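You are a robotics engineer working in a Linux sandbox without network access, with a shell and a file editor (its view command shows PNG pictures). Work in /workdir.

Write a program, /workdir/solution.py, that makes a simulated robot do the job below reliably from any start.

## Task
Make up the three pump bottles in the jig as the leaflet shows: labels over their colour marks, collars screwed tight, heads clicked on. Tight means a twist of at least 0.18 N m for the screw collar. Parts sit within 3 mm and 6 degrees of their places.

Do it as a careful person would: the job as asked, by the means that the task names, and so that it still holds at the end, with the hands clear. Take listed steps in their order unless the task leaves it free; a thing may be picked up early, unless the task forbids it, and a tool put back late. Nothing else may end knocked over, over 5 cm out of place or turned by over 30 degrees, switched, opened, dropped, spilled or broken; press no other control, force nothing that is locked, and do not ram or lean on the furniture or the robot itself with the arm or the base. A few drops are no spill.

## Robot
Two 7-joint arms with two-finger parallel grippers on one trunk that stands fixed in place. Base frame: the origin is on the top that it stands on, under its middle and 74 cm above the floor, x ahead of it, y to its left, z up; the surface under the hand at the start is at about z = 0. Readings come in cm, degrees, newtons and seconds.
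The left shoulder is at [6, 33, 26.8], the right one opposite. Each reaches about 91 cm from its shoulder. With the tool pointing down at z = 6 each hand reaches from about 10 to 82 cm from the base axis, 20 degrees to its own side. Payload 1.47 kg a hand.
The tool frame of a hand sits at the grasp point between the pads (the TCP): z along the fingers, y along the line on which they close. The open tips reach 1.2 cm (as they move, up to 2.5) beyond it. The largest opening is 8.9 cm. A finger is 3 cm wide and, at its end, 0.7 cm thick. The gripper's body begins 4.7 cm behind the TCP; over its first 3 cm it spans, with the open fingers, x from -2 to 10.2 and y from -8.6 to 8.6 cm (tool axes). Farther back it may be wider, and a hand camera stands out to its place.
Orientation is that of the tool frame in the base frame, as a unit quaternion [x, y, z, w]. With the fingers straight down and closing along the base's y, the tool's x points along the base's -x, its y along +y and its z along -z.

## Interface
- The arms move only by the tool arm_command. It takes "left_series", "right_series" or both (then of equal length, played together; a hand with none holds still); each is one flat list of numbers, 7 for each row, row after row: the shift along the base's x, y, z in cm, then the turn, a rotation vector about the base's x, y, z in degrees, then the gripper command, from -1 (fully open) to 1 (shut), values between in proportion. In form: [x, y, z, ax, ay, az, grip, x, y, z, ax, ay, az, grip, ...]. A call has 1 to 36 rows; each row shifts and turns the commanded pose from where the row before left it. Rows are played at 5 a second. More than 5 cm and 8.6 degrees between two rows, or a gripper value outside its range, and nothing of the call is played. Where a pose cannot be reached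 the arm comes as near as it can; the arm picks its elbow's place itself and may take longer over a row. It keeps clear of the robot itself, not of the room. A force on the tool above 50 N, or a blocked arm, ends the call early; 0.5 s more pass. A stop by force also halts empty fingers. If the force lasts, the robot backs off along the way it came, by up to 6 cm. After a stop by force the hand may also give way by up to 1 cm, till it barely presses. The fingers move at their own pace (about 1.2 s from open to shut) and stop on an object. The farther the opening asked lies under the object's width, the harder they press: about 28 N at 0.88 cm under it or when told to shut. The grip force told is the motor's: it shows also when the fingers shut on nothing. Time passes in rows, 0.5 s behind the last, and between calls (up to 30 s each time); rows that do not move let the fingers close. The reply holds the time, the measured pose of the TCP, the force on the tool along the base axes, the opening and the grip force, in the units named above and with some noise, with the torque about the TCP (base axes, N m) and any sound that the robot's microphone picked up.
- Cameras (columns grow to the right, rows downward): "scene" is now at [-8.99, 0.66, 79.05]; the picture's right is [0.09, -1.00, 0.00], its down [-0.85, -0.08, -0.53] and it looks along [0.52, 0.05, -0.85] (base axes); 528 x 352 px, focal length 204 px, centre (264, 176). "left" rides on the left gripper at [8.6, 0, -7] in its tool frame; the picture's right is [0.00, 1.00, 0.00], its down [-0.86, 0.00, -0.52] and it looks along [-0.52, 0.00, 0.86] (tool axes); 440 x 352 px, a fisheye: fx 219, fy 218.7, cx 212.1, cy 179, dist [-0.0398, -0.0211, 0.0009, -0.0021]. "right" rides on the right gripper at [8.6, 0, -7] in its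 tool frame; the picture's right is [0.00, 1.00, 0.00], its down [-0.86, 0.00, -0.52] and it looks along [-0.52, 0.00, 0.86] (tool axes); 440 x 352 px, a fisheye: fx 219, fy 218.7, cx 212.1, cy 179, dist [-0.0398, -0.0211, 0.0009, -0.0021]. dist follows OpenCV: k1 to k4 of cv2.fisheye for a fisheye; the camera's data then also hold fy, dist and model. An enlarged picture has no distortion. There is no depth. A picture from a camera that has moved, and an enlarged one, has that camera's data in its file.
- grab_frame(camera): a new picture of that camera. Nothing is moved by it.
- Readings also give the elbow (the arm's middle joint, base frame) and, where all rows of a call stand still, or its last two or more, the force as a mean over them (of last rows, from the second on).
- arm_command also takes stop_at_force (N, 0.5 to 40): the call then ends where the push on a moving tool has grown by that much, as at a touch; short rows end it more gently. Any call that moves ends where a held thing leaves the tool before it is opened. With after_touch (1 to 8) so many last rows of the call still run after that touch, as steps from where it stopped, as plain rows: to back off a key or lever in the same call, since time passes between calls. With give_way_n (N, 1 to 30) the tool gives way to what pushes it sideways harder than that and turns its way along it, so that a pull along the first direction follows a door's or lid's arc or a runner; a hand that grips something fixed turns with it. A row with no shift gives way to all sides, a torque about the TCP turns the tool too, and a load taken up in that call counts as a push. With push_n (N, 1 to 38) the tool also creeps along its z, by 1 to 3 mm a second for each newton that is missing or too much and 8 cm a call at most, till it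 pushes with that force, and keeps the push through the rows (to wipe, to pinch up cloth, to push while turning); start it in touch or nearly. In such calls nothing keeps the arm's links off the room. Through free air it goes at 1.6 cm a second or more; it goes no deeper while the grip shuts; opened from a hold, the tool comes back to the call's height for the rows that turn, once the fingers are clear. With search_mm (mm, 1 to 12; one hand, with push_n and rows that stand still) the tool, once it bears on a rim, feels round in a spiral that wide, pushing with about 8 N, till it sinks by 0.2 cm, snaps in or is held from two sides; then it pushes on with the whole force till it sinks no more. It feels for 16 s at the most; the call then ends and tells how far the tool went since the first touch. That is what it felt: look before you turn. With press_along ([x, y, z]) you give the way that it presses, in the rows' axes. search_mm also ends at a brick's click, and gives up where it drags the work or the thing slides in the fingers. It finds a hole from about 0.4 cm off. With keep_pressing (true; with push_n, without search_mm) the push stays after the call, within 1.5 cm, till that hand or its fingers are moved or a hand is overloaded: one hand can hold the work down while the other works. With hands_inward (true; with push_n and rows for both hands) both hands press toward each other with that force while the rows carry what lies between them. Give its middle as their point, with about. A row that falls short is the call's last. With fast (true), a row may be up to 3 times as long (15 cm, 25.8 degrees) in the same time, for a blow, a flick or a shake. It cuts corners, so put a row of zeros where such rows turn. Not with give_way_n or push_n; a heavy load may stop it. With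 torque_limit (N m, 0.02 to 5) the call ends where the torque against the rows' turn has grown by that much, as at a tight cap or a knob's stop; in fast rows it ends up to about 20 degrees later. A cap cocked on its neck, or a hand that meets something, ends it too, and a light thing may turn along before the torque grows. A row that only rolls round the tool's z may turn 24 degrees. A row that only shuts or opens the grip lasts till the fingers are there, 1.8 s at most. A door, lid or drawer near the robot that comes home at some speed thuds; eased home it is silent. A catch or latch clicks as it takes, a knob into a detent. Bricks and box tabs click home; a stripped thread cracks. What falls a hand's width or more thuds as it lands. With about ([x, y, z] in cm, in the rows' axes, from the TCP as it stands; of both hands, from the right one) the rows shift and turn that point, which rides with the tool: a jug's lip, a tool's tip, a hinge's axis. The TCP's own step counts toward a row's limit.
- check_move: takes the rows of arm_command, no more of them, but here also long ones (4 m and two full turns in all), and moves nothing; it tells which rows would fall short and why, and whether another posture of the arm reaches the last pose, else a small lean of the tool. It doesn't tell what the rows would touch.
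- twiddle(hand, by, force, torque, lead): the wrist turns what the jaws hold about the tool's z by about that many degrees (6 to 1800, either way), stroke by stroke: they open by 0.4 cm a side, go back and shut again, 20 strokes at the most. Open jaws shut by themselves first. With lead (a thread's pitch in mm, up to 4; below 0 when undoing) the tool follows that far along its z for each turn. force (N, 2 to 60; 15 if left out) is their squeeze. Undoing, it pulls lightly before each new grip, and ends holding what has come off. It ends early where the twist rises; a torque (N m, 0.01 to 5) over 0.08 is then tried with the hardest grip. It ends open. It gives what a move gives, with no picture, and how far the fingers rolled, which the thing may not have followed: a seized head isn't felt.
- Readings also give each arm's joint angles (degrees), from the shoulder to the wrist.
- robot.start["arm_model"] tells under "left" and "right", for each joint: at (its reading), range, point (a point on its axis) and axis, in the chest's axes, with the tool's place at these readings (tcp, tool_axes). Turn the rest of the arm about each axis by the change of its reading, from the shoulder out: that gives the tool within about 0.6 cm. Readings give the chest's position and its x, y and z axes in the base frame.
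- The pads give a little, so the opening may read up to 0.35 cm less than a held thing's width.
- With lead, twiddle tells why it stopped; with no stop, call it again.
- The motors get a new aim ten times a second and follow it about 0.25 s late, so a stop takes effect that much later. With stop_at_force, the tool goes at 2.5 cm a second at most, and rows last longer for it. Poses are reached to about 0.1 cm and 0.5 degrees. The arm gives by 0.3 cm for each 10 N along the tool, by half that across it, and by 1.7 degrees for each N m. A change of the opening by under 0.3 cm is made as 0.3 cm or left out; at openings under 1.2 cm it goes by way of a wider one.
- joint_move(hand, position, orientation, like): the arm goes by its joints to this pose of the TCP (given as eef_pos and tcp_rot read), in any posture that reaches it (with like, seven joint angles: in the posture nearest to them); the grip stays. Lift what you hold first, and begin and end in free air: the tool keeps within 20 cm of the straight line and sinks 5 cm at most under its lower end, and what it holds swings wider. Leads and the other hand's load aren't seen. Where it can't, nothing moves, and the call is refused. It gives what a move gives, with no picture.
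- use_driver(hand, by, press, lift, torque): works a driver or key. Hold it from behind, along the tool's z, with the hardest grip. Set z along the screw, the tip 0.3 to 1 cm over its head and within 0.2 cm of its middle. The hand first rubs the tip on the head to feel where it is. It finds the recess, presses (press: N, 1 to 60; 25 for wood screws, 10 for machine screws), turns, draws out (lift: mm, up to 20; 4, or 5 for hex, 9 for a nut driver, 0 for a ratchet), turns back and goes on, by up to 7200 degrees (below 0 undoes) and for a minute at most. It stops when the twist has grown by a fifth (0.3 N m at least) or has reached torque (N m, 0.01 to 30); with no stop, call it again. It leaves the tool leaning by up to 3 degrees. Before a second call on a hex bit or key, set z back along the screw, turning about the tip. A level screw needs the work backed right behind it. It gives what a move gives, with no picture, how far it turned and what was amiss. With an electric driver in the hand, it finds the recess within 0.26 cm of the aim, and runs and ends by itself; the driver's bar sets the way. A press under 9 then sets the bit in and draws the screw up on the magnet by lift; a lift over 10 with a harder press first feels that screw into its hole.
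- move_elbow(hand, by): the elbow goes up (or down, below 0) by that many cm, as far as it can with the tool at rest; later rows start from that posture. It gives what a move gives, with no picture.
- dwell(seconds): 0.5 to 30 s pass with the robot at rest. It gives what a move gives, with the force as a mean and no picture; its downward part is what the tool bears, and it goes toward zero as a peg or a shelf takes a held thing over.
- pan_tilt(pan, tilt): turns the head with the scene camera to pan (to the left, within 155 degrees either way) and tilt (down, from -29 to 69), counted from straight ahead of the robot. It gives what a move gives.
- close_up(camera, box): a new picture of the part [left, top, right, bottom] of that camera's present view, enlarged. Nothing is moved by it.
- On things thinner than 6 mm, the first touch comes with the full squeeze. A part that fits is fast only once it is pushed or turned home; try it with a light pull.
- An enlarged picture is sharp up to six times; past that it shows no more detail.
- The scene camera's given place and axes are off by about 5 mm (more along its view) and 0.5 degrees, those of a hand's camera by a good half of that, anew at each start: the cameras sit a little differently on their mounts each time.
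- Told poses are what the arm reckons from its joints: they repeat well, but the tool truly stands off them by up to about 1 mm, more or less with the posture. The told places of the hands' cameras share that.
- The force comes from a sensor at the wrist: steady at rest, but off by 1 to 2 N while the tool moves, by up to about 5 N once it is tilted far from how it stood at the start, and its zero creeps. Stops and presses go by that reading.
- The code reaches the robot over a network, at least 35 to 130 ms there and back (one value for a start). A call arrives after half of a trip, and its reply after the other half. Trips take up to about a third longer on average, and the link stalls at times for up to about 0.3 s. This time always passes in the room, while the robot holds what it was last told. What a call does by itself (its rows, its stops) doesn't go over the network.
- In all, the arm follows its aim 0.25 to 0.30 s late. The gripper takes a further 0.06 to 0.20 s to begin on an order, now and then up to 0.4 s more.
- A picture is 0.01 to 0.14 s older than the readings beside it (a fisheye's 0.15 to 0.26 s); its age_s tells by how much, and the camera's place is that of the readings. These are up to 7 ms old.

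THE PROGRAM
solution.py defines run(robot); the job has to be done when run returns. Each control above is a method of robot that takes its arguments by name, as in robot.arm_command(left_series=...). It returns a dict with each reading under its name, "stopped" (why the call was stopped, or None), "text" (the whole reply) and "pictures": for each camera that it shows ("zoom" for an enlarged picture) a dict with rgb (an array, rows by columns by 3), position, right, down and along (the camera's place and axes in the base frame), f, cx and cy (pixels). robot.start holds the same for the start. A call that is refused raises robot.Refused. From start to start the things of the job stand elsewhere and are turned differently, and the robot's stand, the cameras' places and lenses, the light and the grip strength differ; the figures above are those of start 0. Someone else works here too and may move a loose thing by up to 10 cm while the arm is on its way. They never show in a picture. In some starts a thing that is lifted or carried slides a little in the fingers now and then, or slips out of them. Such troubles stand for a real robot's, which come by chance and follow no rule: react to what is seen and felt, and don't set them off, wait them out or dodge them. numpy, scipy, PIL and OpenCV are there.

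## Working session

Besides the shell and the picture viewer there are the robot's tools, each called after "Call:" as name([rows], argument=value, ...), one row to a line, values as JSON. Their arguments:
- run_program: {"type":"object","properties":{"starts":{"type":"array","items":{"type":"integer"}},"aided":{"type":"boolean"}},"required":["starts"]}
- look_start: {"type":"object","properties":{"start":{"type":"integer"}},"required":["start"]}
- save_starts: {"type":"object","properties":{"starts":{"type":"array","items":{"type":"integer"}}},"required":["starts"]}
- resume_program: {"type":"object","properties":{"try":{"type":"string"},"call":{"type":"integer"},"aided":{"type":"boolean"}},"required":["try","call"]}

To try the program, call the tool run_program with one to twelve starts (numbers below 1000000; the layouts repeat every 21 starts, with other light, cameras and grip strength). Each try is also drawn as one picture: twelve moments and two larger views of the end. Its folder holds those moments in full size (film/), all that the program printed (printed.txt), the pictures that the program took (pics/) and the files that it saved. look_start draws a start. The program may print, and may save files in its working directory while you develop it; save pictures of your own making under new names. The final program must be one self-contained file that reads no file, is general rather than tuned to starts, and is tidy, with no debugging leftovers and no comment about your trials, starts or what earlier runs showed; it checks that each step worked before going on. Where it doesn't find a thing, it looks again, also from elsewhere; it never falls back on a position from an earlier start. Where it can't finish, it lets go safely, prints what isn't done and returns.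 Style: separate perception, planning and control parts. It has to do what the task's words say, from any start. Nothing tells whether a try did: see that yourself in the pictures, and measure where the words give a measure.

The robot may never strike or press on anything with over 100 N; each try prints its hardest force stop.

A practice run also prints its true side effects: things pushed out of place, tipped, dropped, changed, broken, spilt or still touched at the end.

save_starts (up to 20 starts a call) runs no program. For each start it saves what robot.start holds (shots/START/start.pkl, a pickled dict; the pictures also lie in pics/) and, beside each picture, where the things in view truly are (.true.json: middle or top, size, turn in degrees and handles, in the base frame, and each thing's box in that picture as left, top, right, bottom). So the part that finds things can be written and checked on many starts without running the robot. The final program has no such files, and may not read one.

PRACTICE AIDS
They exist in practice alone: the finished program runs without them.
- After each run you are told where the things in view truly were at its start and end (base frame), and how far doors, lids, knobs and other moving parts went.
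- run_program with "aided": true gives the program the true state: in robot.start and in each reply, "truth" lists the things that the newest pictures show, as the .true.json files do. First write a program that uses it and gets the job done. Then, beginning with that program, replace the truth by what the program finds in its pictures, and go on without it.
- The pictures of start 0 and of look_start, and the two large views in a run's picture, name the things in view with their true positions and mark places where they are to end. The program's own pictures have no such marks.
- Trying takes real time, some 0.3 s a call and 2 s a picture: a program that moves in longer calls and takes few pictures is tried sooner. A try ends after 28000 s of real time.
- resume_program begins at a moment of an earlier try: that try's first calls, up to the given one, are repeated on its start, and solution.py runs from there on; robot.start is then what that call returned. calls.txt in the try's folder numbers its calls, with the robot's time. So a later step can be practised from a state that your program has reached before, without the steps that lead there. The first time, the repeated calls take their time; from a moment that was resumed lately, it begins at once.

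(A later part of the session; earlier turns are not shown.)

```bash
cd /workdir; cat src/k_kin.py src/l_plan.py
```

```text
# ---------------------------------------------------------------------------------------------
# Planning: where the arms can go without touching anything.
# ---------------------------------------------------------------------------------------------

class Kinematics:
    """An arm's joints. Link frames coincide with the base axes when all joints read zero."""

    def __init__(self, model, chest):
        self.limits = np.radians(model["range"])
        self.points = np.array(model["point"]) + chest
        self._set_axes(unit(model["axis"]))
        self.rest = pose(np.array(model["tool_axes"]).T, np.array(model["tcp"]) + chest)
        frames = self.frames(-np.radians([model["at"]]))[0]
        self.points = np.array([apply(frames[i], self.points[i]) for i in range(7)])
        self._set_axes(np.array([frames[i, :3, :3] @ self.axes[i] for i in range(7)]))
        self.rest = frames[7] @ self.rest
        self.shoulder = self.points[0]
        self.side = math.copysign(1, self.shoulder[1] - chest[1])
        rows = [(link, beads(np.multiply(a, (1, self.side, 1)), np.multiply(b, (1, self.side, 1)), radius))
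                for link, a, b, radius in LINKS]
        self.link_of = np.concatenate([np.full(len(spheres), link) for link, spheres in rows])
        self.links = np.vstack([spheres for _, spheres in rows])
        self.links[:, :2] += self.shoulder[:2]

    def _set_axes(self, joint_axes):
        self.axes = joint_axes
        self.skew = np.array([np.cross(np.eye(3), a) for a in joint_axes])
        self.skew2 = self.skew @ self.skew

    def frames(self, Q):
        """Poses of the fixed foot and the seven links, for each row of joint angles."""
        steps = np.zeros((len(Q), 7, 4, 4))
        R = np.eye(3) + np.sin(Q)[..., None, None] * self.skew + (1 - np.cos(Q))[..., None, None] * self.skew2
        steps[..., :3, :3] = R
        steps[..., :3, 3] = self.points - (R @ self.points[..., None])[..., 0]
        steps[..., 3, 3] = 1
        frames = np.empty((len(Q), 8, 4, 4))
        frames[:, 0] = np.eye(4)
        for i in range(7):
            frames[:, i + 1] = frames[:, i] @ steps[:, i]
        return frames

    def tool(self, Q):
        return self.frames(Q)[:, 7] @ self.rest

    def spheres(self, Q, hand):
        """Spheres round the links and then those of `hand`, for each row of joint angles."""
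        frames = self.frames(Q)
        F = frames[:, self.link_of]
        links = np.empty((len(Q), len(self.links), 4))
        links[..., :3] = (F[..., :3, :3] @ self.links[:, :3, None])[..., 0] + F[..., :3, 3]
        links[..., 3] = self.links[:, 3]
        return np.concatenate([links, carried(frames[:, 7] @ self.rest, hand)], axis=1)

    def _motions(self, Q):
        """The tool's pose, and how each joint shifts and turns it."""
        frames = self.frames(Q)
        tool = frames[:, 7] @ self.rest
        A = (frames[:, :7, :3, :3] @ self.axes[..., None])[..., 0]
        P = (frames[:, :7, :3, :3] @ self.points[..., None])[..., 0] + frames[:, :7, :3, 3]
        return tool, np.concatenate([np.cross(A, tool[:, None, :3, 3] - P) / 30, A], axis=2)

    def swivel(self, Q):
        """The joint motion that swings the elbow and leaves the tool at rest."""
        return np.linalg.svd(self._motions(Q)[1])[0][..., 6]

    def _step(self, Q, goals, damping):
        tool, J = self._motions(Q)
        error = np.concatenate([(goals[..., :3, 3] - tool[:, :3, 3]) / 30,
                                rot_log(goals[..., :3, :3] @ tool[:, :3, :3].transpose(0, 2, 1))], axis=1)
        weights = np.linalg.solve(J.transpose(0, 2, 1) @ J + damping * np.eye(6), error[..., None])
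        return (J @ weights)[..., 0], np.linalg.norm(error, axis=1)

    def solve(self, goals, seeds, rounds=40):
        """Joint angles near each seed that reach its goal, and which of them do."""
        Q = np.array(seeds, float)
        for _ in range(rounds):
            step, error = self._step(Q, goals, 2e-3)
            step *= np.minimum(1, 0.5 / (np.abs(step).max(axis=1, keepdims=True) + 1e-9))
            Q += step
            Q[:, 6] = (Q[:, 6] + np.pi) % (2 * np.pi) - np.pi
            Q = np.clip(Q, self.limits[:, 0], self.limits[:, 1])
        return Q, self._step(Q, goals, 2e-3)[1] < 1e-3

    def follow(self, Q, paths):
        """The joint angles that the controller passes through along each path of close poses."""
        Q = np.array(Q, float)
        trace, good = [], np.ones(len(Q), bool)
        for k in range(paths.shape[1]):
            before = Q
            for _ in range(3):
                step, error = self._step(Q, paths[:, k], 1e-5)
                Q = Q + np.clip(step, -0.5, 0.5)
            good &= (error < 3e-3) & (np.abs(Q - before).max(axis=1) < 0.45)
            trace.append(Q)
        return np.stack(trace, axis=1), good

    def slack(self, Q):
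        """Degrees left to the nearest joint limit."""
        return np.degrees(np.minimum(Q - self.limits[:, 0], self.limits[:, 1] - Q).min(axis=-1))


class Space:
    """Distances from spheres to a set of things, up to FAR."""

    FAR = 5.0

    def __init__(self, things, doubt=0.0):
        self.solids, self.doubt = [], doubt
        for thing in things:
            for piece in thing.pieces:
                R = thing.T[:3, :3]
                self.solids.append((apply(thing.T, piece.centre), R, np.abs(R) @ piece.half, piece))

    def clearance(self, spheres):
        """The least gap of each set of spheres along the last but one axis; negative on overlap."""
        flat = spheres.reshape(-1, 4)
        x, y, z, radius = np.ascontiguousarray(flat.T)
        radius = radius + self.doubt
        reach = radius + self.FAR
        gaps = np.full(len(flat), self.FAR)
        for centre, R, extent, piece in self.solids:
            near = np.flatnonzero(np.abs(z - centre[2]) < extent[2] + reach)
            near = near[np.abs(y[near] - centre[1]) < extent[1] + reach[near]]
            near = near[np.abs(x[near] - centre[0]) < extent[0] + reach[near]]
            if len(near):
                q = np.abs((flat[near, :3] - centre) @ R) - piece.half
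                across = self._box(q[:, 0] + piece.corner, q[:, 1] + piece.corner) - piece.corner
                gaps[near] = np.minimum(gaps[near], self._box(across, q[:, 2]) - radius[near])
        return gaps.reshape(spheres.shape[:-1]).min(axis=-1)

    @staticmethod
    def _box(a, b):
        return np.hypot(np.maximum(a, 0), np.maximum(b, 0)) + np.minimum(np.maximum(a, b), 0)


def sphere_gaps(sets, others):
    """The least gap between each set of spheres and one other set."""
    flat = sets.reshape(-1, 4)
    gaps = (cdist(flat[:, :3], others[:, :3]) - others[:, 3]).min(axis=1) - flat[:, 3]
    return gaps.reshape(sets.shape[:-1]).min(axis=-1)


def lowest(spheres):
    return (spheres[..., 2] - spheres[..., 3]).min(axis=-1)


def straight(poses, steps):
    """The given poses with evenly spaced ones in between."""
    return np.array([poses[0]] + [between(A, B, (k + 1) / steps) for A, B in zip(poses, poses[1:]) for k in range(steps)])


class Station:
    """A posture from which an arm's tool can follow some poses in straight lines."""

    def __init__(self, arm, poses, trace, cost):
        self.arm, self.poses, self.trace, self.cost = arm, poses, trace, cost
        self.choice = None


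class Planner:
    """Finds postures and routes for one arm at a time."""

    HAND_BULK = np.array([(0, 0, -15, 4.5), (0, 0, -9, 5.5), (9, 0, -8.3, 2.2), (0, 4.5, -4, 4.0), (0, -4.5, -4, 4.0)])

    def __init__(self, world, arms):
        self.world, self.arms = world, arms
        self.random = np.random.default_rng(0)
        self.unreached = {arm: np.full((1, 7), np.inf) for arm in arms}

    def other(self, arm):
        return next(a for a in self.arms if a is not arm)

    def space(self, without=()):
        return Space([t for t in self.world.obstacles() if t not in without and t.name not in without],
                     self.world.doubt)

    def link_clearance(self, arm, Q, space):
        """The least gap between the arm's links and the room, its own body or the other arm's foot."""
        kin, other = arm.kin, self.other(arm).kin
        spheres = kin.spheres(Q, self.HAND_BULK)
        link = np.append(kin.link_of, np.full(len(self.HAND_BULK), 7))
        gaps = space.clearance(spheres[:, (link > 1) & (link < 7)])
        gaps = np.minimum(gaps, sphere_gaps(spheres[:, link > 1], other.links[other.link_of < 2]) - 2)
        for outer, inner in ((link >= 5, link <= 2), (link == 7, (link == 3) | (link == 4))):
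            a, b = spheres[:, outer, None], spheres[:, None, inner]
            own = np.linalg.norm(a[..., :3] - b[..., :3], axis=-1) - a[..., 3] - b[..., 3]
            gaps = np.minimum(gaps, own.min(axis=(1, 2)) + 0.5)
        return gaps

    def seeds(self, arm, goals):
        kin = arm.kin
        wrists = goals[:, :3, 3] - 22 * goals[:, :3, 2] - kin.shoulder
        heading = np.degrees(np.arctan2(wrists[:, 1], wrists[:, 0])) * kin.axes[0, 2]
        shapes = np.array([(-swivel, -15, swivel, 110, roll, 75, 0) for swivel in (0, -35, 35) for roll in (0, -90, 90)]
                          + [(-swivel, 25, -swivel, 70, 0, 80, 0) for swivel in (-40, 40)]
                          + [(0, -15, 0, 110, 0, -20, 0)], float)
        seeds = np.repeat(shapes[None], len(goals), axis=0)
        seeds[..., 0] += heading[:, None]
        return np.concatenate([np.radians(seeds), np.broadcast_to(arm.joints, (len(goals), 1, 7))], axis=1)

    def stations(self, arm, courses, space):
        """For each list of tool poses the best station, or None. The hand itself is not checked."""
        steps = 3 + int(max([gap(A, B)[1] for A, B in zip(courses[0], courses[0][1:])], default=0) / 20)
        paths = np.array([straight(poses, steps) for poses in courses])
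        seeds = self.seeds(arm, paths[:, 0])
        owner, Q = np.repeat(np.arange(len(paths)), seeds.shape[1]), seeds.reshape(-1, 7)
        found = [None] * len(paths)
        for _ in range(2):
            cramped = {}
            for k, trace, cost, room in sorted(self._traces(arm, paths, owner, Q, space), key=lambda t: t[2]):
                if room > 1.2 and (found[k] is None or cost < found[k].cost):
                    found[k] = Station(arm, courses[k], trace, cost)
                cramped.setdefault(k, trace[0] if room < 3 else None)
            cramped = {k: q for k, q in cramped.items() if q is not None}
            if not cramped:
                break
            Q, swings = np.array(list(cramped.values())), np.array([-1.3, -0.85, -0.4, 0.4, 0.85, 1.3])
            Q = (Q[:, None] + swings[:, None] * arm.kin.swivel(Q)[:, None]).reshape(-1, 7)
            owner = np.repeat(list(cramped), len(swings))
        return found

    def _traces(self, arm, paths, owner, seeds, space):
        """For each seed that leads along its path: the path's number, the joint angles, a cost and the least gap."""
        kin = arm.kin
        Q, good = kin.solve(paths[owner, 0], seeds)
        good &= (kin.slack(Q) > 6) & (cdist(Q, self.unreached[arm], "chebyshev").min(axis=1) > 0.3)
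        if not good.any():
            return []
        owner = owner[good]
        traces, good = kin.follow(Q[good], paths[owner])
        slack = kin.slack(traces).min(axis=1)
        good &= slack > 6
        if not good.any():
            return []
        owner, traces, slack = owner[good], traces[good], slack[good]
        gaps = self.link_clearance(arm, traces.reshape(-1, 7), space).reshape(len(traces), -1).min(axis=1)
        J = np.degrees(traces)
        costs = (np.maximum(0, 30 - slack) / 20 + np.maximum(0, 4 - gaps) / 2
                 + np.maximum(0, 45 - J[..., 3].min(axis=1)) / 25
                 + np.maximum(0, 25 - np.abs(J[..., 5]).min(axis=1)) / 20
                 + 0.3 * (J[:, 0, 2] / 70) ** 2 + 0.3 * (J[:, 0, 4] / 100) ** 2
                 + np.ptp(J[..., :6], axis=1).max(axis=1) / 100
                 + np.abs(J[:, 0] - np.degrees(arm.joints)).sum(axis=1) / 800)
        return zip(owner, traces, costs, gaps)

    def best_station(self, arms, courses, costs, space, batch=24):
        """The cheapest station of any of the arms for any of the courses (its `choice`), or None."""
        order, best = np.argsort(costs, kind="stable"), None
        for first in range(0, len(order), batch):
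            chosen = order[first:first + batch]
            if best and costs[chosen[0]] + 0.4 > best.cost:
                break
            for arm in arms:
                for k, station in zip(chosen, self.stations(arm, [courses[k] for k in chosen], space)):
                    if station:
                        station.cost, station.choice = station.cost + costs[k], k
                        best = station if not best or station.cost < best.cost else best
        return best

    def viewpoint(self, arms, target, distance, azimuth_cost=None, slants=(27, 42), beyond=None):
        """A station from which a hand's camera has a clear view of a point.

        azimuth_cost rates the direction in which the camera stands off from the point.
        """
        sight = np.array([-LENS[0], 0.0, math.sqrt(distance ** 2 - LENS[0] ** 2)])
        poses, costs = [], []
        for azimuth, slant, roll in itertools.product(range(0, 360, 20), slants, (0, -40, 40, -90, 90, 180)):
            out = level(azimuth) * math.sin(math.radians(slant)) + UP * math.cos(math.radians(slant))
            R = turn(out, roll) @ axes(-out, UP) @ axes(sight, (0, 0, -1)).T
            poses.append(pose(R, target + distance * out - R @ LENS))
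            costs.append(angle(R[:, 2], -UP) / 50 + (azimuth_cost(azimuth) if azimuth_cost else 0))
        poses, costs = np.array(poses), np.array(costs)
        space = self.space()
        lenses = poses[:, :3, :3] @ LENS + poses[:, :3, 3]
        rays = target + unit(lenses - target)[:, None] * np.linspace(1.5, distance, 16)[:, None]
        rays = np.concatenate([rays, np.full((*rays.shape[:2], 1), -self.world.doubt)], axis=2)
        hidden = self.space([beyond, "unseen"]).clearance(rays)
        hands = carried(poses, hand_spheres(WIDEST))
        costs += 3.0 * (hidden < 0.1) + np.maximum(0, 1 - hidden) + np.maximum(0, PART_CEILING - lowest(hands)) / 4
        free = space.clearance(hands) > 2.0
        return self.best_station(arms, poses[free, None], costs[free], space)

    def rest(self, arm, busy=None):
        """A station near the arm's own shoulder, away from the spheres `busy` of the other arm."""
        kin, space = arm.kin, self.space()
        courses, costs = [], []
        for heading, radius, height in itertools.product((20, 0, 45, 80, 120, -25), (26, 34), (6, 18, 30)):
            out = level(heading * kin.side)
            courses.append([pose(axes(-UP + out * height / 30, out), kin.shoulder + radius * out + height * UP)])
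            costs.append(abs(heading - 20) / 100 + radius / 30 + height / 40)
        options = [(station.cost + cost, k, station)
                   for k, (station, cost) in enumerate(zip(self.stations(arm, courses, space), costs)) if station]
        for margin in (9, 5):
            for _, _, station in sorted(options):
                spheres = kin.spheres(station.trace[:1], arm.load())
                moving = spheres[:, np.append(kin.link_of, np.full(len(arm.load()), 7)) > 1]
                if space.clearance(moving)[0] > 3 and (busy is None or sphere_gaps(moving, busy)[0] > margin):
                    return station
        return None

    def route(self, arm, goal):
        """Joint angles to pass through on a free way to `goal`, if possible above all loose parts; or None."""
        route = self._route(arm, goal, PART_CEILING) or self._route(arm, goal, 0.0)
        if route is None:
            self.unreached[arm] = np.vstack([self.unreached[arm], goal])
        return route

    def _route(self, arm, goal, floor):
        kin, other, start = arm.kin, self.other(arm), arm.joints
        space, load = self.space([arm.held]), arm.load()
        standing = other.kin.spheres(other.joints[None], other.load())[0]

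        def clearance(Q):
            hand = carried(kin.tool(Q), load)
            body = kin.spheres(Q, self.HAND_BULK)[:, np.count_nonzero(kin.link_of < 2):]
            gaps = [space.clearance(hand), self.link_clearance(arm, Q, space), sphere_gaps(body, standing) - 2]
            return np.column_stack([np.min(gaps, axis=0), lowest(hand) - floor + 2.5])

        ends = np.array([start, goal])
        end_gaps, end_tools = clearance(ends) - 0.15, kin.tool(ends)

        def free(Q):
            away = cdist(kin.tool(Q)[:, :3, 3], end_tools[:, :3, 3])
            return (clearance(Q) > np.minimum(2.5, (end_gaps + 0.2 * away[..., None]).min(axis=1))).all(axis=1)

        def passable(a, b):
            count = int(np.degrees(np.abs(b - a) @ (1.2, 1.2, 1, 1, 0.6, 0.6, 0.3)) / 4) + 3
            return free(np.linspace(a, b, count)).all()

        raised = np.array([shifted(T, lift * UP) for lift in (6, 14) for T in end_tools])
        lifted, good = kin.solve(raised, np.vstack([ends, ends]))
        nodes, known = np.vstack([ends, lifted[good]]), {}
        for spread in (0.0, 0.2, 0.4, 0.6, 0.9):
            if spread:
                share = self.random.uniform(-0.1, 1.1, (60, 1))
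                extra = start + share * (goal - start) + self.random.normal(0, spread, (60, 7))
                extra = extra[kin.slack(extra) > 8]
                nodes = np.vstack([nodes, extra[free(extra)][:25]]) if len(extra) else nodes
            way = self._search(nodes, known, passable)
            if way:
                return [q for a, b in zip(way, way[1:]) for q in self._split(kin, nodes[a], nodes[b])]
        return None

    @staticmethod
    def _search(nodes, known, passable, budget=120):
        """The shortest way from node 0 to node 1, checking links only as they are needed."""
        lengths = cdist(*[nodes * (1.2, 1.2, 1, 1, 0.6, 0.6, 0.4)] * 2) + 0.3
        for _ in range(budget):
            for (a, b), good in known.items():
                if not good:
                    lengths[a, b] = lengths[b, a] = 0
            before = dijkstra(lengths, indices=1, return_predecessors=True)[1]
            way = [0]
            while way[-1] > 1 or len(way) == 1:
                way.append(before[way[-1]])
            if way[-1] < 0:
                return None
            for link in zip(way, way[1:]):
                if link not in known:
                    known[link] = passable(*nodes[list(link)])
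                if not known[link]:
                    break
            else:
                return way
        return None

    def _split(self, kin, a, b):
        """Cuts a joint-space line into stretches whose tool paths are straight enough for joint_move."""
        tips = kin.tool(np.linspace(a, b, 9))[:, :3, 3]
        bend = np.linalg.norm(tips - np.linspace(tips[0], tips[-1], 9), axis=1).max()
        if bend < 12 and tips[:, 2].min() > min(tips[0, 2], tips[-1, 2]) - 2.5:
            return [b]
        return self._split(kin, a, (a + b) / 2) + self._split(kin, (a + b) / 2, b)
```

```bash
cd /workdir; cat src/l_reach.py src/m_control.py src/p_eyes.py; cat t11.py lib.py gather.py fake.py
```

```text
class Hold:
    """A way to hold a part: the tool's pose in the part's frame, and the openings on it and before."""

    def __init__(self, tool, width, opening, cost):
        self.tool, self.width, self.opening, self.cost = tool, width, opening, cost


class Goal:
    """A pose in which a part is let go, `fall` above its rest: in a pocket's stack, or on the ground."""

    def __init__(self, rest, fall, cost, pocket=None):
        self.T, self.fall, self.cost, self.pocket = shifted(rest, fall * UP), fall, cost + 3 * fall, pocket


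@functools.cache
def hand_room(width, opening):
    """Spheres round the room that a hand needs to close from one opening to another."""
    spheres = hand_spheres(opening)
    spheres[:, 3] += 0.4 * (spheres[:, 2] < -2.5)
    closed = hand_spheres(width)
    return np.vstack([spheres, closed[closed[:, 2] > finger_reach(width) - 1]])


@functools.cache
def ways_to_hold(kind, grip):
    """Tool poses in a part's frame that bring the pads onto a grip: poses, pitches, costs and groups.

    Pitch 0 is from the part's top; the poses of one group differ only by small shifts.
    """
    (low, high), reach = grip.heights, finger_reach(grip.width)
    line = np.outer(np.linspace(low, high, 25), UP)
    rolls = np.array([pose(turn(UP, roll)) for roll in grip.rolls])
    centres = (high - 1.5, (low + high) / 2, low + 1.5) if high - low > 3 else ((low + high) / 2,)
    pitches = (0, 180, *(sign * pitch for pitch in (12, 25, 35, 45, 55, 65, 77, 90, 103, 125, 135, 145, 162) for sign in (1, -1)))
    shifts = list(itertools.product((0.3, 0.55, 0.8, 1.1, 1.4), (0, -0.5, 0.5, -0.8, 0.8, -1.05, 1.05, -1.3, 1.3)))
    rows = []
    for group, (pitch, centre) in enumerate(itertools.product(pitches, centres)):
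        R = turn((0, 1, 0), 180 + pitch)
        for bite, side in shifts:
            T = pose(R, centre * UP + R @ (side, 0, bite - reach))
            x, _, z = apply(inverse(T), line).T
            inset = np.minimum(np.minimum(1.55 - np.abs(x), reach - z), z - reach + 4)
            firmness = np.clip(inset / 0.5, 0, 1).mean() * (high - low) / min(high - low, 2.5)
            if firmness > 0.3 and inset.max() > 0.4:
                cost = grip.cost + 3 * (1 - min(firmness, 1)) + 0.2 * abs(side) + 0.1 * (high - centre) * (len(centres) > 1)
                rows += [(roll @ T, pitch, cost, group * len(rolls) + k) for k, roll in enumerate(rolls)]
    return tuple(map(np.array, zip(*rows)))


def raised(T, spheres, least):
    """A pose lifted till the spheres that ride with it are above all loose parts."""
    return shifted(T, max(least, PART_CEILING + 1 - lowest(carried(T, spheres))) * UP)


def drawn_back(T, distance):
    return shifted(T, -distance * T[:3, 2])


class Handling:
    """Chooses how a part is grasped and where it is put."""

    GROUND = ("table", "board")
    LEAST_GAP = 0.14

    def __init__(self, planner):
        self.planner, self.world = planner, planner.world

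    def seats(self, part, pockets):
        """The goals that mount a part over one of the pockets."""
        kind, goals = part.kind, []
        yaws = (0,) if kind is BOTTLE else range(-180, 180, 15)
        for pocket, yaw, fall in itertools.product(pockets, yaws, (0, 1) if kind is COLLAR else (0,)):
            T = self.world.seat(kind, pocket) @ pose(turn(UP, yaw), kind.perch * UP)
            goals.append(Goal(T, fall, 1 + abs(yaw) / 200 if kind is HEAD and yaw else 0, pocket))
        return sorted(goals, key=lambda goal: goal.cost)

    def free_spots(self, part, R, falls=(0,)):
        """The goals that lay a part, turned by R and any yaw, on roomy level ground near the jig."""
        world, around = self.world, np.array([level(a) for a in range(0, 360, 45)])
        places = world.grounded(apply(world.bench, grid((-26, 14), (-36, 52), 0, 2.0).reshape(-1, 3)))
        radius = np.linalg.norm((part.kind.points - part.kind.middle) @ R[:2].T, axis=1).max() + 1
        even = np.ptp(world.grounded(places[:, None] + radius * around)[..., 2], axis=1) < 0.1
        places = places[even & (places[:, 2] < BOARD_TOP + 1) & world.on_table(places, 8)]
        probes = np.column_stack([places + UP, np.full(len(places), radius + 1.5)])[:, None]
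        room = self.planner.space([part, *self.GROUND]).clearance(probes)
        costs = np.where(room > 0, np.linalg.norm(places - world.bench[:3, 3], axis=1) / 30 - room / 2.5, np.inf)
        goals = []
        for _ in range(6):
            best = np.argmin(costs)
            if np.isfinite(costs[best]):
                goals += [Goal(part.kind.laid(turn(UP, yaw) @ R, places[best]), fall, costs[best] + 2)
                          for yaw in range(0, 360, 30) for fall in falls]
            costs[np.linalg.norm(places - places[best], axis=1) < 7] = np.inf
        return sorted(goals, key=lambda goal: goal.cost)

    def _support(self, kind, goal):
        """The things right under a goal."""
        if goal.pocket is None:
            height = apply(goal.T, kind.points)[:, 2].min() - goal.fall
            return [Thing("ground", [block((-30, 30), (-30, 30), (height - 9, height))], pose(None, goal.T[:3, 3] * (1, 1, 0)))]
        stack = [part for part in self.world.parts if part.pocket == goal.pocket and part.kind is not kind]
        return stack + [thing for thing in self.world.fixtures() if thing.name == "jig"] * (kind is BOTTLE)

    def holds(self, part, goals, steepest):
        """The holds that leave the hand room at the part and over the goals, the best first."""
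        kind, planner, best = part.kind, self.planner, {}
        highest = max(goals, key=lambda goal: goal.fall)
        own, support = Space([Thing(kind.name, kind.pieces, pose())]), Space(self._support(kind, highest))
        ground = Space([thing for thing in self.world.fixtures() if thing.name in self.GROUND])
        others = planner.space([part, *self.GROUND])
        for grip, spare in itertools.product(kind.grips, (1.8, 0.9)):
            tools, pitches, costs, groups = ways_to_hold(kind, grip)
            at_part, at_goal = part.T @ tools, highest.T @ tools
            keep = np.flatnonzero((np.abs(pitches) <= steepest) & (at_part[:, 2, 2] < -0.22)
                                  & (np.abs(at_part[:, 2, 1]) < 0.62) & (at_goal[:, 2, 2] < 0.6))
            room = hand_room(grip.width, grip.width + spare)
            for space, poses, spheres, least in ((ground, at_part, room, self.LEAST_GAP),
                                                 (support, at_goal, hand_room(grip.width, grip.width + 0.9), 0.1),
                                                 (own, tools, hand_room(grip.width + 0.5, grip.width + spare), 0.2),
                                                 (others, at_part, room, self.LEAST_GAP)):
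                keep = keep[space.clearance(carried(poses[keep], spheres)) > least] if len(keep) else keep
            if not len(keep):
                continue
            hands = carried(at_part[keep], room)
            total = (costs[keep] + 0.6 * (spare < 1) + np.abs(pitches[keep]) / 60 + 2.5 * np.abs(at_part[keep, 2, 1])
                     + np.degrees(np.arccos(-at_part[keep, 2, 2].clip(-1, 1))) / 50
                     + 2 * np.maximum(0, 1 - others.clearance(hands)) + 3 * np.maximum(0, 0.35 - ground.clearance(hands)))
            for k, cost in zip(keep, total):
                if (grip, groups[k]) not in best or cost < best[grip, groups[k]].cost:
                    best[grip, groups[k]] = Hold(tools[k], grip.width, grip.width + spare, cost)
        return sorted(best.values(), key=lambda hold: hold.cost)

    @staticmethod
    def _clear_of(part, hold):
        """How far the tool has to draw back to have its finger tips clear of the part."""
        return min(finger_reach(hold.width) - apply(inverse(hold.tool), part.kind.points)[:, 2].min() + 1.2, 7.0)

    def pick_course(self, part, hold):
        """Tool poses above the part, just before it, on it, and with it lifted."""
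        hand, grasp = hand_room(hold.width, hold.opening), part.T @ hold.tool
        ready = drawn_back(grasp, self._clear_of(part, hold))
        load = np.vstack([hand, carried(inverse(hold.tool), part.kind.spheres)])
        return [raised(ready, hand, 1), ready, grasp, raised(grasp, load, 4)]

    def put_course(self, part, hold, goal):
        """Tool poses above the goal, on it, clear of the part, and lifted away."""
        hand, release = hand_room(hold.width, hold.width + 0.9), goal.T @ hold.tool
        clear = drawn_back(release, self._clear_of(part, hold))
        load = np.vstack([hand, carried(inverse(hold.tool), part.kind.spheres)])
        return [raised(release, load, 4 if goal.pocket is None else part.kind.hover), release, clear, raised(clear, hand, 2)]

    @staticmethod
    def _gaps(courses, spheres, space):
        """The least gap of the spheres along each course."""
        courses = np.array(courses)
        halfway = courses[:, 1:].copy()
        halfway[..., :3, 3] = (courses[:, 1:, :3, 3] + courses[:, :-1, :3, 3]) / 2
        return space.clearance(carried(np.concatenate([courses, halfway], axis=1), spheres)).min(axis=1)

    def put_station(self, arm, part, hold, goals):
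        """The best station to put a held part at one of the goals, and that goal; or None."""
        planner, hand = self.planner, hand_room(hold.width, hold.width + 0.9)
        space = planner.space([part])
        courses = np.array([self.put_course(part, hold, goal) for goal in goals])
        free = np.flatnonzero(self._gaps(courses, hand, space) > 0.08)
        if not len(free):
            return None
        bulk = hand[hand[:, 2] < -2.5]
        costs = np.array([goals[k].cost for k in free]) + np.maximum(0, 1.5 - self._gaps(courses[free], bulk, space))
        station = planner.best_station([arm], courses[free], costs, space)
        return station and (station, goals[free[station.choice]])

    def pick_station(self, part, goals, steepest=180, arms=None):
        """The best station to grasp a part such that it can be put at one of the goals, and the hold; or None."""
        planner, space = self.planner, self.planner.space([part])
        holds, best, tries = self.holds(part, goals, steepest) if goals else [], None, 0
        for first in range(0, min(len(holds), 240), 24):
            batch = [(hold, self.pick_course(part, hold)) for hold in holds[first:first + 24]]
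            batch = [(hold, course) for hold, course in batch
                     if self._gaps([course], hand_room(hold.width, hold.opening), space)[0] > self.LEAST_GAP]
            options = [(hold, station) for arm in arms or planner.arms if batch
                       for (hold, _), station in zip(batch, planner.stations(arm, [c for _, c in batch], space)) if station]
            for hold, station in sorted(options, key=lambda option: option[0].cost + option[1].cost):
                station.cost += hold.cost
                tries += 1 + 5 * bool(best)
                if tries > 60 or best and station.cost + goals[0].cost + 0.5 > best[0].cost:
                    break
                put = self.put_station(station.arm, part, hold, goals)
                if put and (not best or station.cost + put[0].cost < best[0].cost):
                    station.cost += put[0].cost
                    best = (station, hold)
            if best or tries > 60:
                break
        return best

    def choices(self, part, pockets):
        """Sets of goals for a part, from the plainest way to mount it to a mere move into the open."""
        kind, seats = part.kind, self.seats(part, pockets)
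        if kind is not BOTTLE or part.tilt < 20:
            yield seats, 0
            yield seats, 35
        if kind is not INSERT and 10 < part.tilt < 120:
            yield self.free_spots(part, np.eye(3)), 90
        if kind is not BOTTLE and part.tilt < 120:
            yield seats, 110
        if part.tilt > 120:
            for R, _ in kind.rests:
                if abs(R[2, 2]) < 0.5:
                    yield self.free_spots(part, R, (0, 0.4, 0.8)), 180
            yield self.free_spots(part, turn((0, 1, 0), -90), (0, 0.4, 0.8, 1.2)), 180
        yield self.free_spots(part, kind.levelled(part.T[:3, :3])), 180

    def plan(self, part, pockets):
        """The station and hold to grasp a part by, and the goals to take it to; or None."""
        for goals, steepest in self.choices(part, pockets):
            found = self.pick_station(part, goals, steepest)
            if found:
                return *found, goals
        return None

    def overhead_station(self, part, height, yaws, rolls, opening):
        """The best station to work straight down on a mounted part, with the tool rolled to and fro."""
        courses = []
        for yaw in yaws:
            T = pose(axes(-UP, level(yaw)), np.append(part.T[:2, 3], height))
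            turned = [pose(turn(UP, roll) @ T[:3, :3], T[:3, 3]) for roll in rolls]
            courses.append([shifted(T, 7 * UP), T, *turned, shifted([T, *turned][-1], 7 * UP)])
        space = self.planner.space([p for p in self.world.parts if p.pocket == part.pocket])
        hand = hand_room(opening, opening)
        gaps = np.array([space.clearance(carried(straight(course, 3), hand)).min() for course in courses])
        free = np.flatnonzero(gaps > self.LEAST_GAP)
        return self.planner.best_station(self.planner.arms, [courses[k] for k in free], np.maximum(0, 2 - gaps[free]), space)


# ---------------------------------------------------------------------------------------------
# Control: the arms and their grippers.
# ---------------------------------------------------------------------------------------------

class Setback(Exception):
    """A step has not worked and can be tried anew."""


class Link:
    """The connection to the robot, with its latest readings."""

    def __init__(self, robot):
        self.robot = robot
        self.readings = dict(robot.start)
        self.settled = True

    def call(self, control, **arguments):
        try:
            reply = getattr(self.robot, control)(**arguments)
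        except self.robot.Refused as refusal:
            raise Setback(f"{control} was refused: {refusal}") from None
        self.readings.update(reply)
        if control not in ("grab_frame", "close_up"):
            self.settled = control == "dwell"
        return reply

    def settle(self):
        if not self.settled:
            self.call("dwell", seconds=0.5)


class Arm:
    def __init__(self, link, name):
        self.link, self.name = link, name
        self.kin = Kinematics(link.readings["arm_model"][name], np.array(link.readings["chest position"]))
        self.opening = min(self.width, WIDEST)
        self.held, self.grasp = None, None

    def _reading(self, what):
        return np.array(self.link.readings[f"{self.name}_{what}"], float)

    @property
    def tool(self):
        return pose(Rotation.from_quat(self._reading("tcp_rot")).as_matrix(), self._reading("eef_pos"))

    @property
    def joints(self):
        return np.radians(self._reading("joint angles"))

    @property
    def width(self):
        return float(self._reading("grip_width"))

    @property
    def force(self):
        return self._reading("force")

    def load(self):
        """Spheres round the hand and the part in it, in the tool frame."""
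        spheres = hand_spheres(self.width)
        return spheres if self.held is None else np.vstack([spheres, carried(self.grasp, self.held.kind.spheres)])

    def _play(self, rows, **options):
        grip = float(np.clip(1 - 2 * self.opening / WIDEST, -1, 1))
        series = [float(v) for row in rows for v in (*row, grip)]
        return self.link.call("arm_command", **{f"{self.name}_series": series}, **options)

    def set_opening(self, width):
        self.opening = width
        return self._play([np.zeros(6)])

    def line(self, goal, step=2.0, **options):
        """Moves the tool straight to a pose, `step` cm a row; returns the last reply."""
        start = self.tool
        distance, degrees = gap(start, goal)
        count = max(1, math.ceil(max(distance / step, degrees / 6)))
        row = np.append(goal[:3, 3] - start[:3, 3], np.degrees(rot_log(goal[:3, :3] @ start[:3, :3].T))) / count
        for first in range(0, count, 36):
            reply = self._play([row] * min(36, count - first), **options)
            if reply["stopped"]:
                break
        return reply

    def place(self, goal, tolerance=0.04):
        """Brings the tool to a pose through free air and takes out what error is left."""
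        for _ in range(4):
            self.line(goal)
            self.link.settle()
            distance, degrees = gap(self.tool, goal)
            if distance < tolerance and degrees < 0.3:
                return
        if distance > 0.2 or degrees > 1.5:
            raise Setback(f"the {self.name} hand stays {distance:.1f} cm and {degrees:.0f} degrees off its aim")

    def travel(self, route):
        for q in route:
            T = self.kin.tool(q[None])[0]
            reply = self.link.call("joint_move", hand=self.name, position=T[:3, 3].tolist(),
                                   orientation=Rotation.from_matrix(T[:3, :3]).as_quat().tolist(),
                                   like=np.degrees(q).tolist())
            if reply["stopped"] or gap(self.tool, T)[0] > 1.5:
                raise Setback(f"the {self.name} arm was stopped on its way: {reply['stopped']}")


class Mover:
    """Takes one arm to a station while the other keeps out of its way."""

    def __init__(self, planner):
        self.planner = planner
        self.resting = set()

    def go(self, station):
        arm, other = station.arm, self.planner.other(station.arm)
        busy = arm.kin.spheres(station.trace[::2], Planner.HAND_BULK).reshape(-1, 4)
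        standing = other.kin.spheres(other.joints[None], Planner.HAND_BULK)[:, np.count_nonzero(other.kin.link_of < 2):]
        if other not in self.resting or sphere_gaps(standing, busy)[0] < 5:
            self.park(other, busy)
        self.resting.discard(arm)
        self._travel(station)

    def park(self, arm, busy=None):
        station = self.planner.rest(arm, busy)
        if station is None:
            raise Setback(f"the {arm.name} arm has no place to wait")
        self._travel(station)
        self.resting.add(arm)

    def _travel(self, station):
        route = self.planner.route(station.arm, station.trace[0])
        if route is None:
            raise Setback(f"the {station.arm.name} arm finds no free way")
        station.arm.travel(route)


# ---------------------------------------------------------------------------------------------
# Looking: moves the cameras and keeps the world up to date.
# ---------------------------------------------------------------------------------------------

class Cameras:
    """Takes pictures."""

    def __init__(self, link, arms):
        self.link, self.arms = link, {arm.name: arm for arm in arms}
        self.cameras = {name: Camera(name) for name in ("scene", *self.arms)}
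        self.pictures = dict(link.readings["pictures"])

    def _view(self, name, picture):
        spheres = [arm.kin.spheres(arm.joints[None], hand_spheres(arm.width))[0] for arm in self.arms.values()]
        if name in self.arms:
            told = self.arms[name].tool @ CAMERA_MOUNT
        else:
            told = pose(axes(picture["along"], picture["right"]), picture["position"])
        return View(self.cameras[name], picture, told, np.vstack(spheres))

    def whole(self, name):
        self.link.settle()
        self.pictures[name] = self.link.call("grab_frame", camera=name)["pictures"][name]
        return self._view(name, self.pictures[name])

    def close(self, name, point, radius):
        """An enlarged picture of a ball of that radius round a point."""
        self.link.settle()
        frame = self._view(name, self.pictures[name])
        local = frame.local(point)
        half = frame.focal[0] * radius / np.linalg.norm(local) * np.array([1 if name in self.arms else 1.5, 1])
        half = np.minimum(half * max(1, frame.size[0] / 12 / half[0]), frame.size / 2 - 1)
        middle = np.clip(frame.pixels(local), half, frame.size - half)
        reply = self.link.call("close_up", camera=name, box=[*map(float, middle - half), *map(float, middle + half)])
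        return self._view(name, reply["pictures"]["zoom"])
# planning dry run on true poses taken from the survey datasets
from t7 import *
import os
def worlds():
    if os.path.exists('v/worlds.pkl'): return P('v/worlds.pkl')
    out={}
    for r in RUNS:
        d=load(r); W=world_of(d); L=[]
        for p in d.parts:
            T=p.T
            if p.true['tilt']:
                Z=[v for v in d.sel('part') if np.linalg.norm(v.note[2][:2]-p.middle[:2])<.1]
                T=search_pose(W,p,W.grounded(np.array(p.true['centre'],float)),Z).T
            L.append((p.kind.name,p.colour,T))
        out[int(r[9:])]=(W.bench,W.leaflet,L)
    pickle.dump(out,open('v/worlds.pkl','wb')); return out
K={k.name:k for k in STACK}
def setup(n):
    b,l,L=worlds()[n]; W=World(b,l); W.doubt=0; W.surveyed=True; W.marks=COLOURS
    W.parts=[Part(K[k],T,c) for k,c,T in L]
    link=Link(Stub(P(f'shots/{n}/start.pkl'))); arms=[Arm(link,h) for h in('left','right')]
    pl=Planner(W,arms); return W,pl,Handling(pl)
def desc(part,st,hold,put):
    g=st.poses[2]; r=put[0].poses[1]
    return '%s cost %.1f hold %.1f w%.1f/%.1f pitch %.0f tilt %.0f tip %s | put %.1f pocket %s tilt %.0f az %.0f yaw %.0f'%(st.arm.name[0],st.cost,hold.cost,hold.width,hold.opening,angle(hold.tool[:3,2],-UP),angle(g[:3,2],-UP),apply(hold.tool,(0,0,finger_reach(hold.width))),put[0].cost,put[1].pocket,angle(r[:3,2],-UP),bearing(r[:3,2]),wrap(bearing(put[1].T[:3,0])-180))
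if __name__=='__main__':
  for n in map(int,sys.argv[1:]):
    W,pl,H=setup(n); tt=0
    for kind in STACK:
        for part in sorted(W.loose(kind),key=lambda p:-p.tilt):
          pockets=[k for k in range(3) if not W.mounted(kind,k) and (kind is not BOTTLE or W.marks[k]==part.colour)]; k=pockets[0]
          for step in range(4):
            t0=time.process_time(); where='%d %s t%.0f %s'%(n,part.name,part.tilt,(part.middle-W.bench[:3,3])[:2].round())
            r=H.plan(part,pockets); tt+=time.process_time()-t0
            if not r: print(where,'NO PLAN'); break
            put=H.put_station(r[0].arm,part,r[1],r[2]); g=put[1]
            if r[0].cost>3.5 or part.tilt>5 or angle(r[1].tool[:3,2],-UP)>1 or g.pocket is None: print(where,desc(part,*r[:2],put),'fall',g.fall,'%.0fs'%(time.process_time()-t0))
            if g.pocket is not None: k=g.pocket; break
            part.T=kind.laid(kind.levelled(g.T[:3,:3]),W.grounded(apply(g.T,kind.middle)))
          part.T=W.seat(kind,k); part.pocket=k
          if kind is COLLAR:
                s=H.overhead_station(part,14.9,range(0,360,15),(125,0,-125,0),4.7)
                if not s or s.cost>2.5: print(where,'screw',s and s.cost)
    print(n,'cpu %.0f'%tt)
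import glob,pickle,json,sys,time
exec(''.join(open(f).read() for f in sorted(glob.glob('/workdir/src/*.py'))))
from mont import mont
np.set_printoptions(precision=2,suppress=True,linewidth=170)
def P(f): return pickle.load(open(f,'rb'))
def readlog(run):
    out=[]
    with open(f'/workdir/runs/{run}/log.pkl','rb') as f:
        while True:
            try: e=pickle.load(f)
            except EOFError: break
            out.append(e)
    return out
def unpack(r):
    r=dict(r)
    if r.get('pictures'): r['pictures']={k:dict(p,rgb=cv2.imdecode(np.frombuffer(p['rgb'],np.uint8),1)) for k,p in r['pictures'].items()}
    return r
class Stub:
    Refused=Exception
    def __init__(s,st): s.start=st
class Data:
    """all views of a run: .views list with .note .truth .tool .call"""
    def __init__(s,run):
        log=readlog(run); s.run=run; st=unpack(log[0][2]); s.link=Link(Stub(st)); s.arms=[Arm(s.link,h) for h in('left','right')]; s.cams=Cameras(s.link,s.arms)
        s.views=[]; note=('start',); s.truth={}; n=0
        for k,(name,kw,r) in enumerate(log):
            if name=='note': note=kw; continue
            n+=name!='start'
            if isinstance(r,str): continue
            r=unpack(r); s.link.readings.update(r)
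            for t in r.get('truth',[]): s.truth[(t['name'],tuple(np.round(t['centre'])))]=t
            for c,p in (r.get('pictures') or {}).items():
                cam=kw['camera'] if c=='zoom' else c
                v=s.cams._view(cam,p); v.note=note; v.zoom=c=='zoom'; v.truth=r.get('truth'); v.call=n; v.time=s.link.readings['time']
                v.tool=s.cams.arms[cam].tool if cam!='scene' else None; v.width=s.cams.arms[cam].width if cam!='scene' else None
                s.views.append(v)
        s.truth=list(s.truth.values())
    def sel(s,note=None,cam=None,zoom=None): return [v for v in s.views if (note is None or v.note[0]==note) and (cam is None or v.camera.name==cam) and (zoom is None or v.zoom==zoom)]
def bgr(v): return np.ascontiguousarray(v.rgb[...,::-1])

def true_pose(t):
    name=t['name']; kind=BOTTLE if 'refill' in name else INSERT if 'insert' in name else COLLAR if 'collar' in name else HEAD if 'head' in name else None
    if kind is None: return None
    R=turn(UP,t['yaw']-90)
    T=pose(R,np.array(t['centre'])-R@(kind.middle+((1.05,0,0) if kind is HEAD else 0)))
    return Part(kind,T,name.split()[0] if kind is BOTTLE else None)
def run(robot):
    t0=_time.time(); robot=Recorder(robot)
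    link=Link(robot); arms=[Arm(link,h) for h in('left','right')]; cams=Cameras(link,arms)
    v=cams._view('scene',cams.pictures['scene']); bench,q=find_bench(v)
    world=World(bench); world.leaflet=find_leaflet(v,bench)
    pl=Planner(world,arms); mv=Mover(pl)
    truth={}
    def upd():
        for t in link.readings.get('truth',[]): truth[(t['name'],tuple(np.round(t['centre'])))]=t
    upd()
    def view(arms_,X,d,az,slants=(27,42),w=30,beyond=None):
        c=_time.process_time()
        st=pl.viewpoint(arms_,X,d,(lambda a:abs(wrap(a-az))/w) if az is not None else None,slants,beyond)
        if st is None: _print('no view',X,az); return None
        c1=_time.process_time()
        try: mv.go(st)
        except Setback as e: _print('SETBACK',e); return None
        a=st.arm; lens=apply(a.tool,LENS)
        print(robot.n,link.readings['time'],a.name,'az',az,round(bearing(lens-X)),'tilt',round(angle(a.tool[:3,2],-UP)),'cost %.1f'%st.cost,'dq',np.degrees(a.joints-st.trace[0]).round(),'cpu %.1f %.1f'%(c1-c,_time.process_time()-c1))
        return a
    for a in arms:
        try: mv.park(a)
        except Setback as e: _print('SETBACK',e)
    robot.note('scene'); cams.whole('scene'); upd(); cams.close('scene',bench[:3,3]+5*UP,14)
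    for a in arms:
        s=a.kin.side; X=bench[:3,3]+JIG_TOP*UP
        home=bearing(a.kin.shoulder-X)
        for az in (home+180,home+90,home,home-90):
            if view([a],X,32,az,(22,35)):
                robot.note('jig',a.name); cams.close(a.name,X,15); cams.whole(a.name); upd()
        for p,az in (((3,s*32,2),0),((-8,s*34,2),-90*s),((0,s*30,2),180)):
            if view([a],apply(bench,p),40,az,(15,27)):
                robot.note('survey',a.name); cams.whole(a.name); upd()
        world.doubt=0
        if a is arms[0]: world.bench=pose(None,[t for t in truth.values() if 'jig' in t['name']][0]['centre']*np.array([1,1,0]))
    world.parts=[p for p in map(true_pose,truth.values()) if p]; world.surveyed=True
    print(len(world.parts),'parts')
    for p in sorted(world.parts,key=lambda p:p.middle[1]):
        if p.kind is INSERT and abs(p.middle[1]-world.bench[1,3]-27)>2: continue
        X=p.middle if p.kind is not INSERT else p.T[:3,3]+1.5*UP
        d=26 if p.kind is BOTTLE else 20; r=p.kind.size+1.5 if p.kind is not INSERT else 4
        a=view([arms[int(X[1]<0)]],X,d,None,beyond=p)
        if not a: continue
        robot.note('part',p.name,X); cams.close(a.name,X,r)
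        az=bearing(apply(a.tool,LENS)-X)
        st=pl.viewpoint([a],X,d,lambda z:max(0,110-abs(wrap(z-az)))/25,beyond=p)
        if st:
            try: mv.go(st); robot.note('part',p.name,X); cams.close(a.name,X,r)
            except Setback as e: _print('SETBACK',e)
    _print('real',_time.time()-t0)
# kinematic dry run without pictures
from lib import *
import os
exec(open('dev.py').read())
class Fake:
    class Refused(Exception): pass
    def __init__(s,n):
        s.start=P(f'/workdir/shots/{n}/start.pkl'); T={}
        for c in ['scene','left','right']:
            for t in json.load(open(f'/workdir/shots/{n}/pics/000_{c}.true.json'))['things']: T[(t['name'],tuple(t['centre']))]=t
        s.start['truth']=list(T.values()); s.r=dict(s.start)
    def joint_move(s,hand,position,orientation,like):
        s.r.update({hand+'_eef_pos':position,hand+'_tcp_rot':orientation,hand+'_joint angles':like}); s.r['time']+=3; return dict(s.r)
    def dwell(s,seconds): return dict(s.r)
    def grab_frame(s,camera): return dict(s.r)
    def close_up(s,camera,box): return dict(s.r,pictures={'zoom':s.start['pictures'][camera]})
if __name__=='__main__':
    exec(open('gather.py').read()); Recorder.write=lambda s,e:None; _pack=lambda r:r
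    for n in sys.argv[1:]: run(Fake(int(n)))
```

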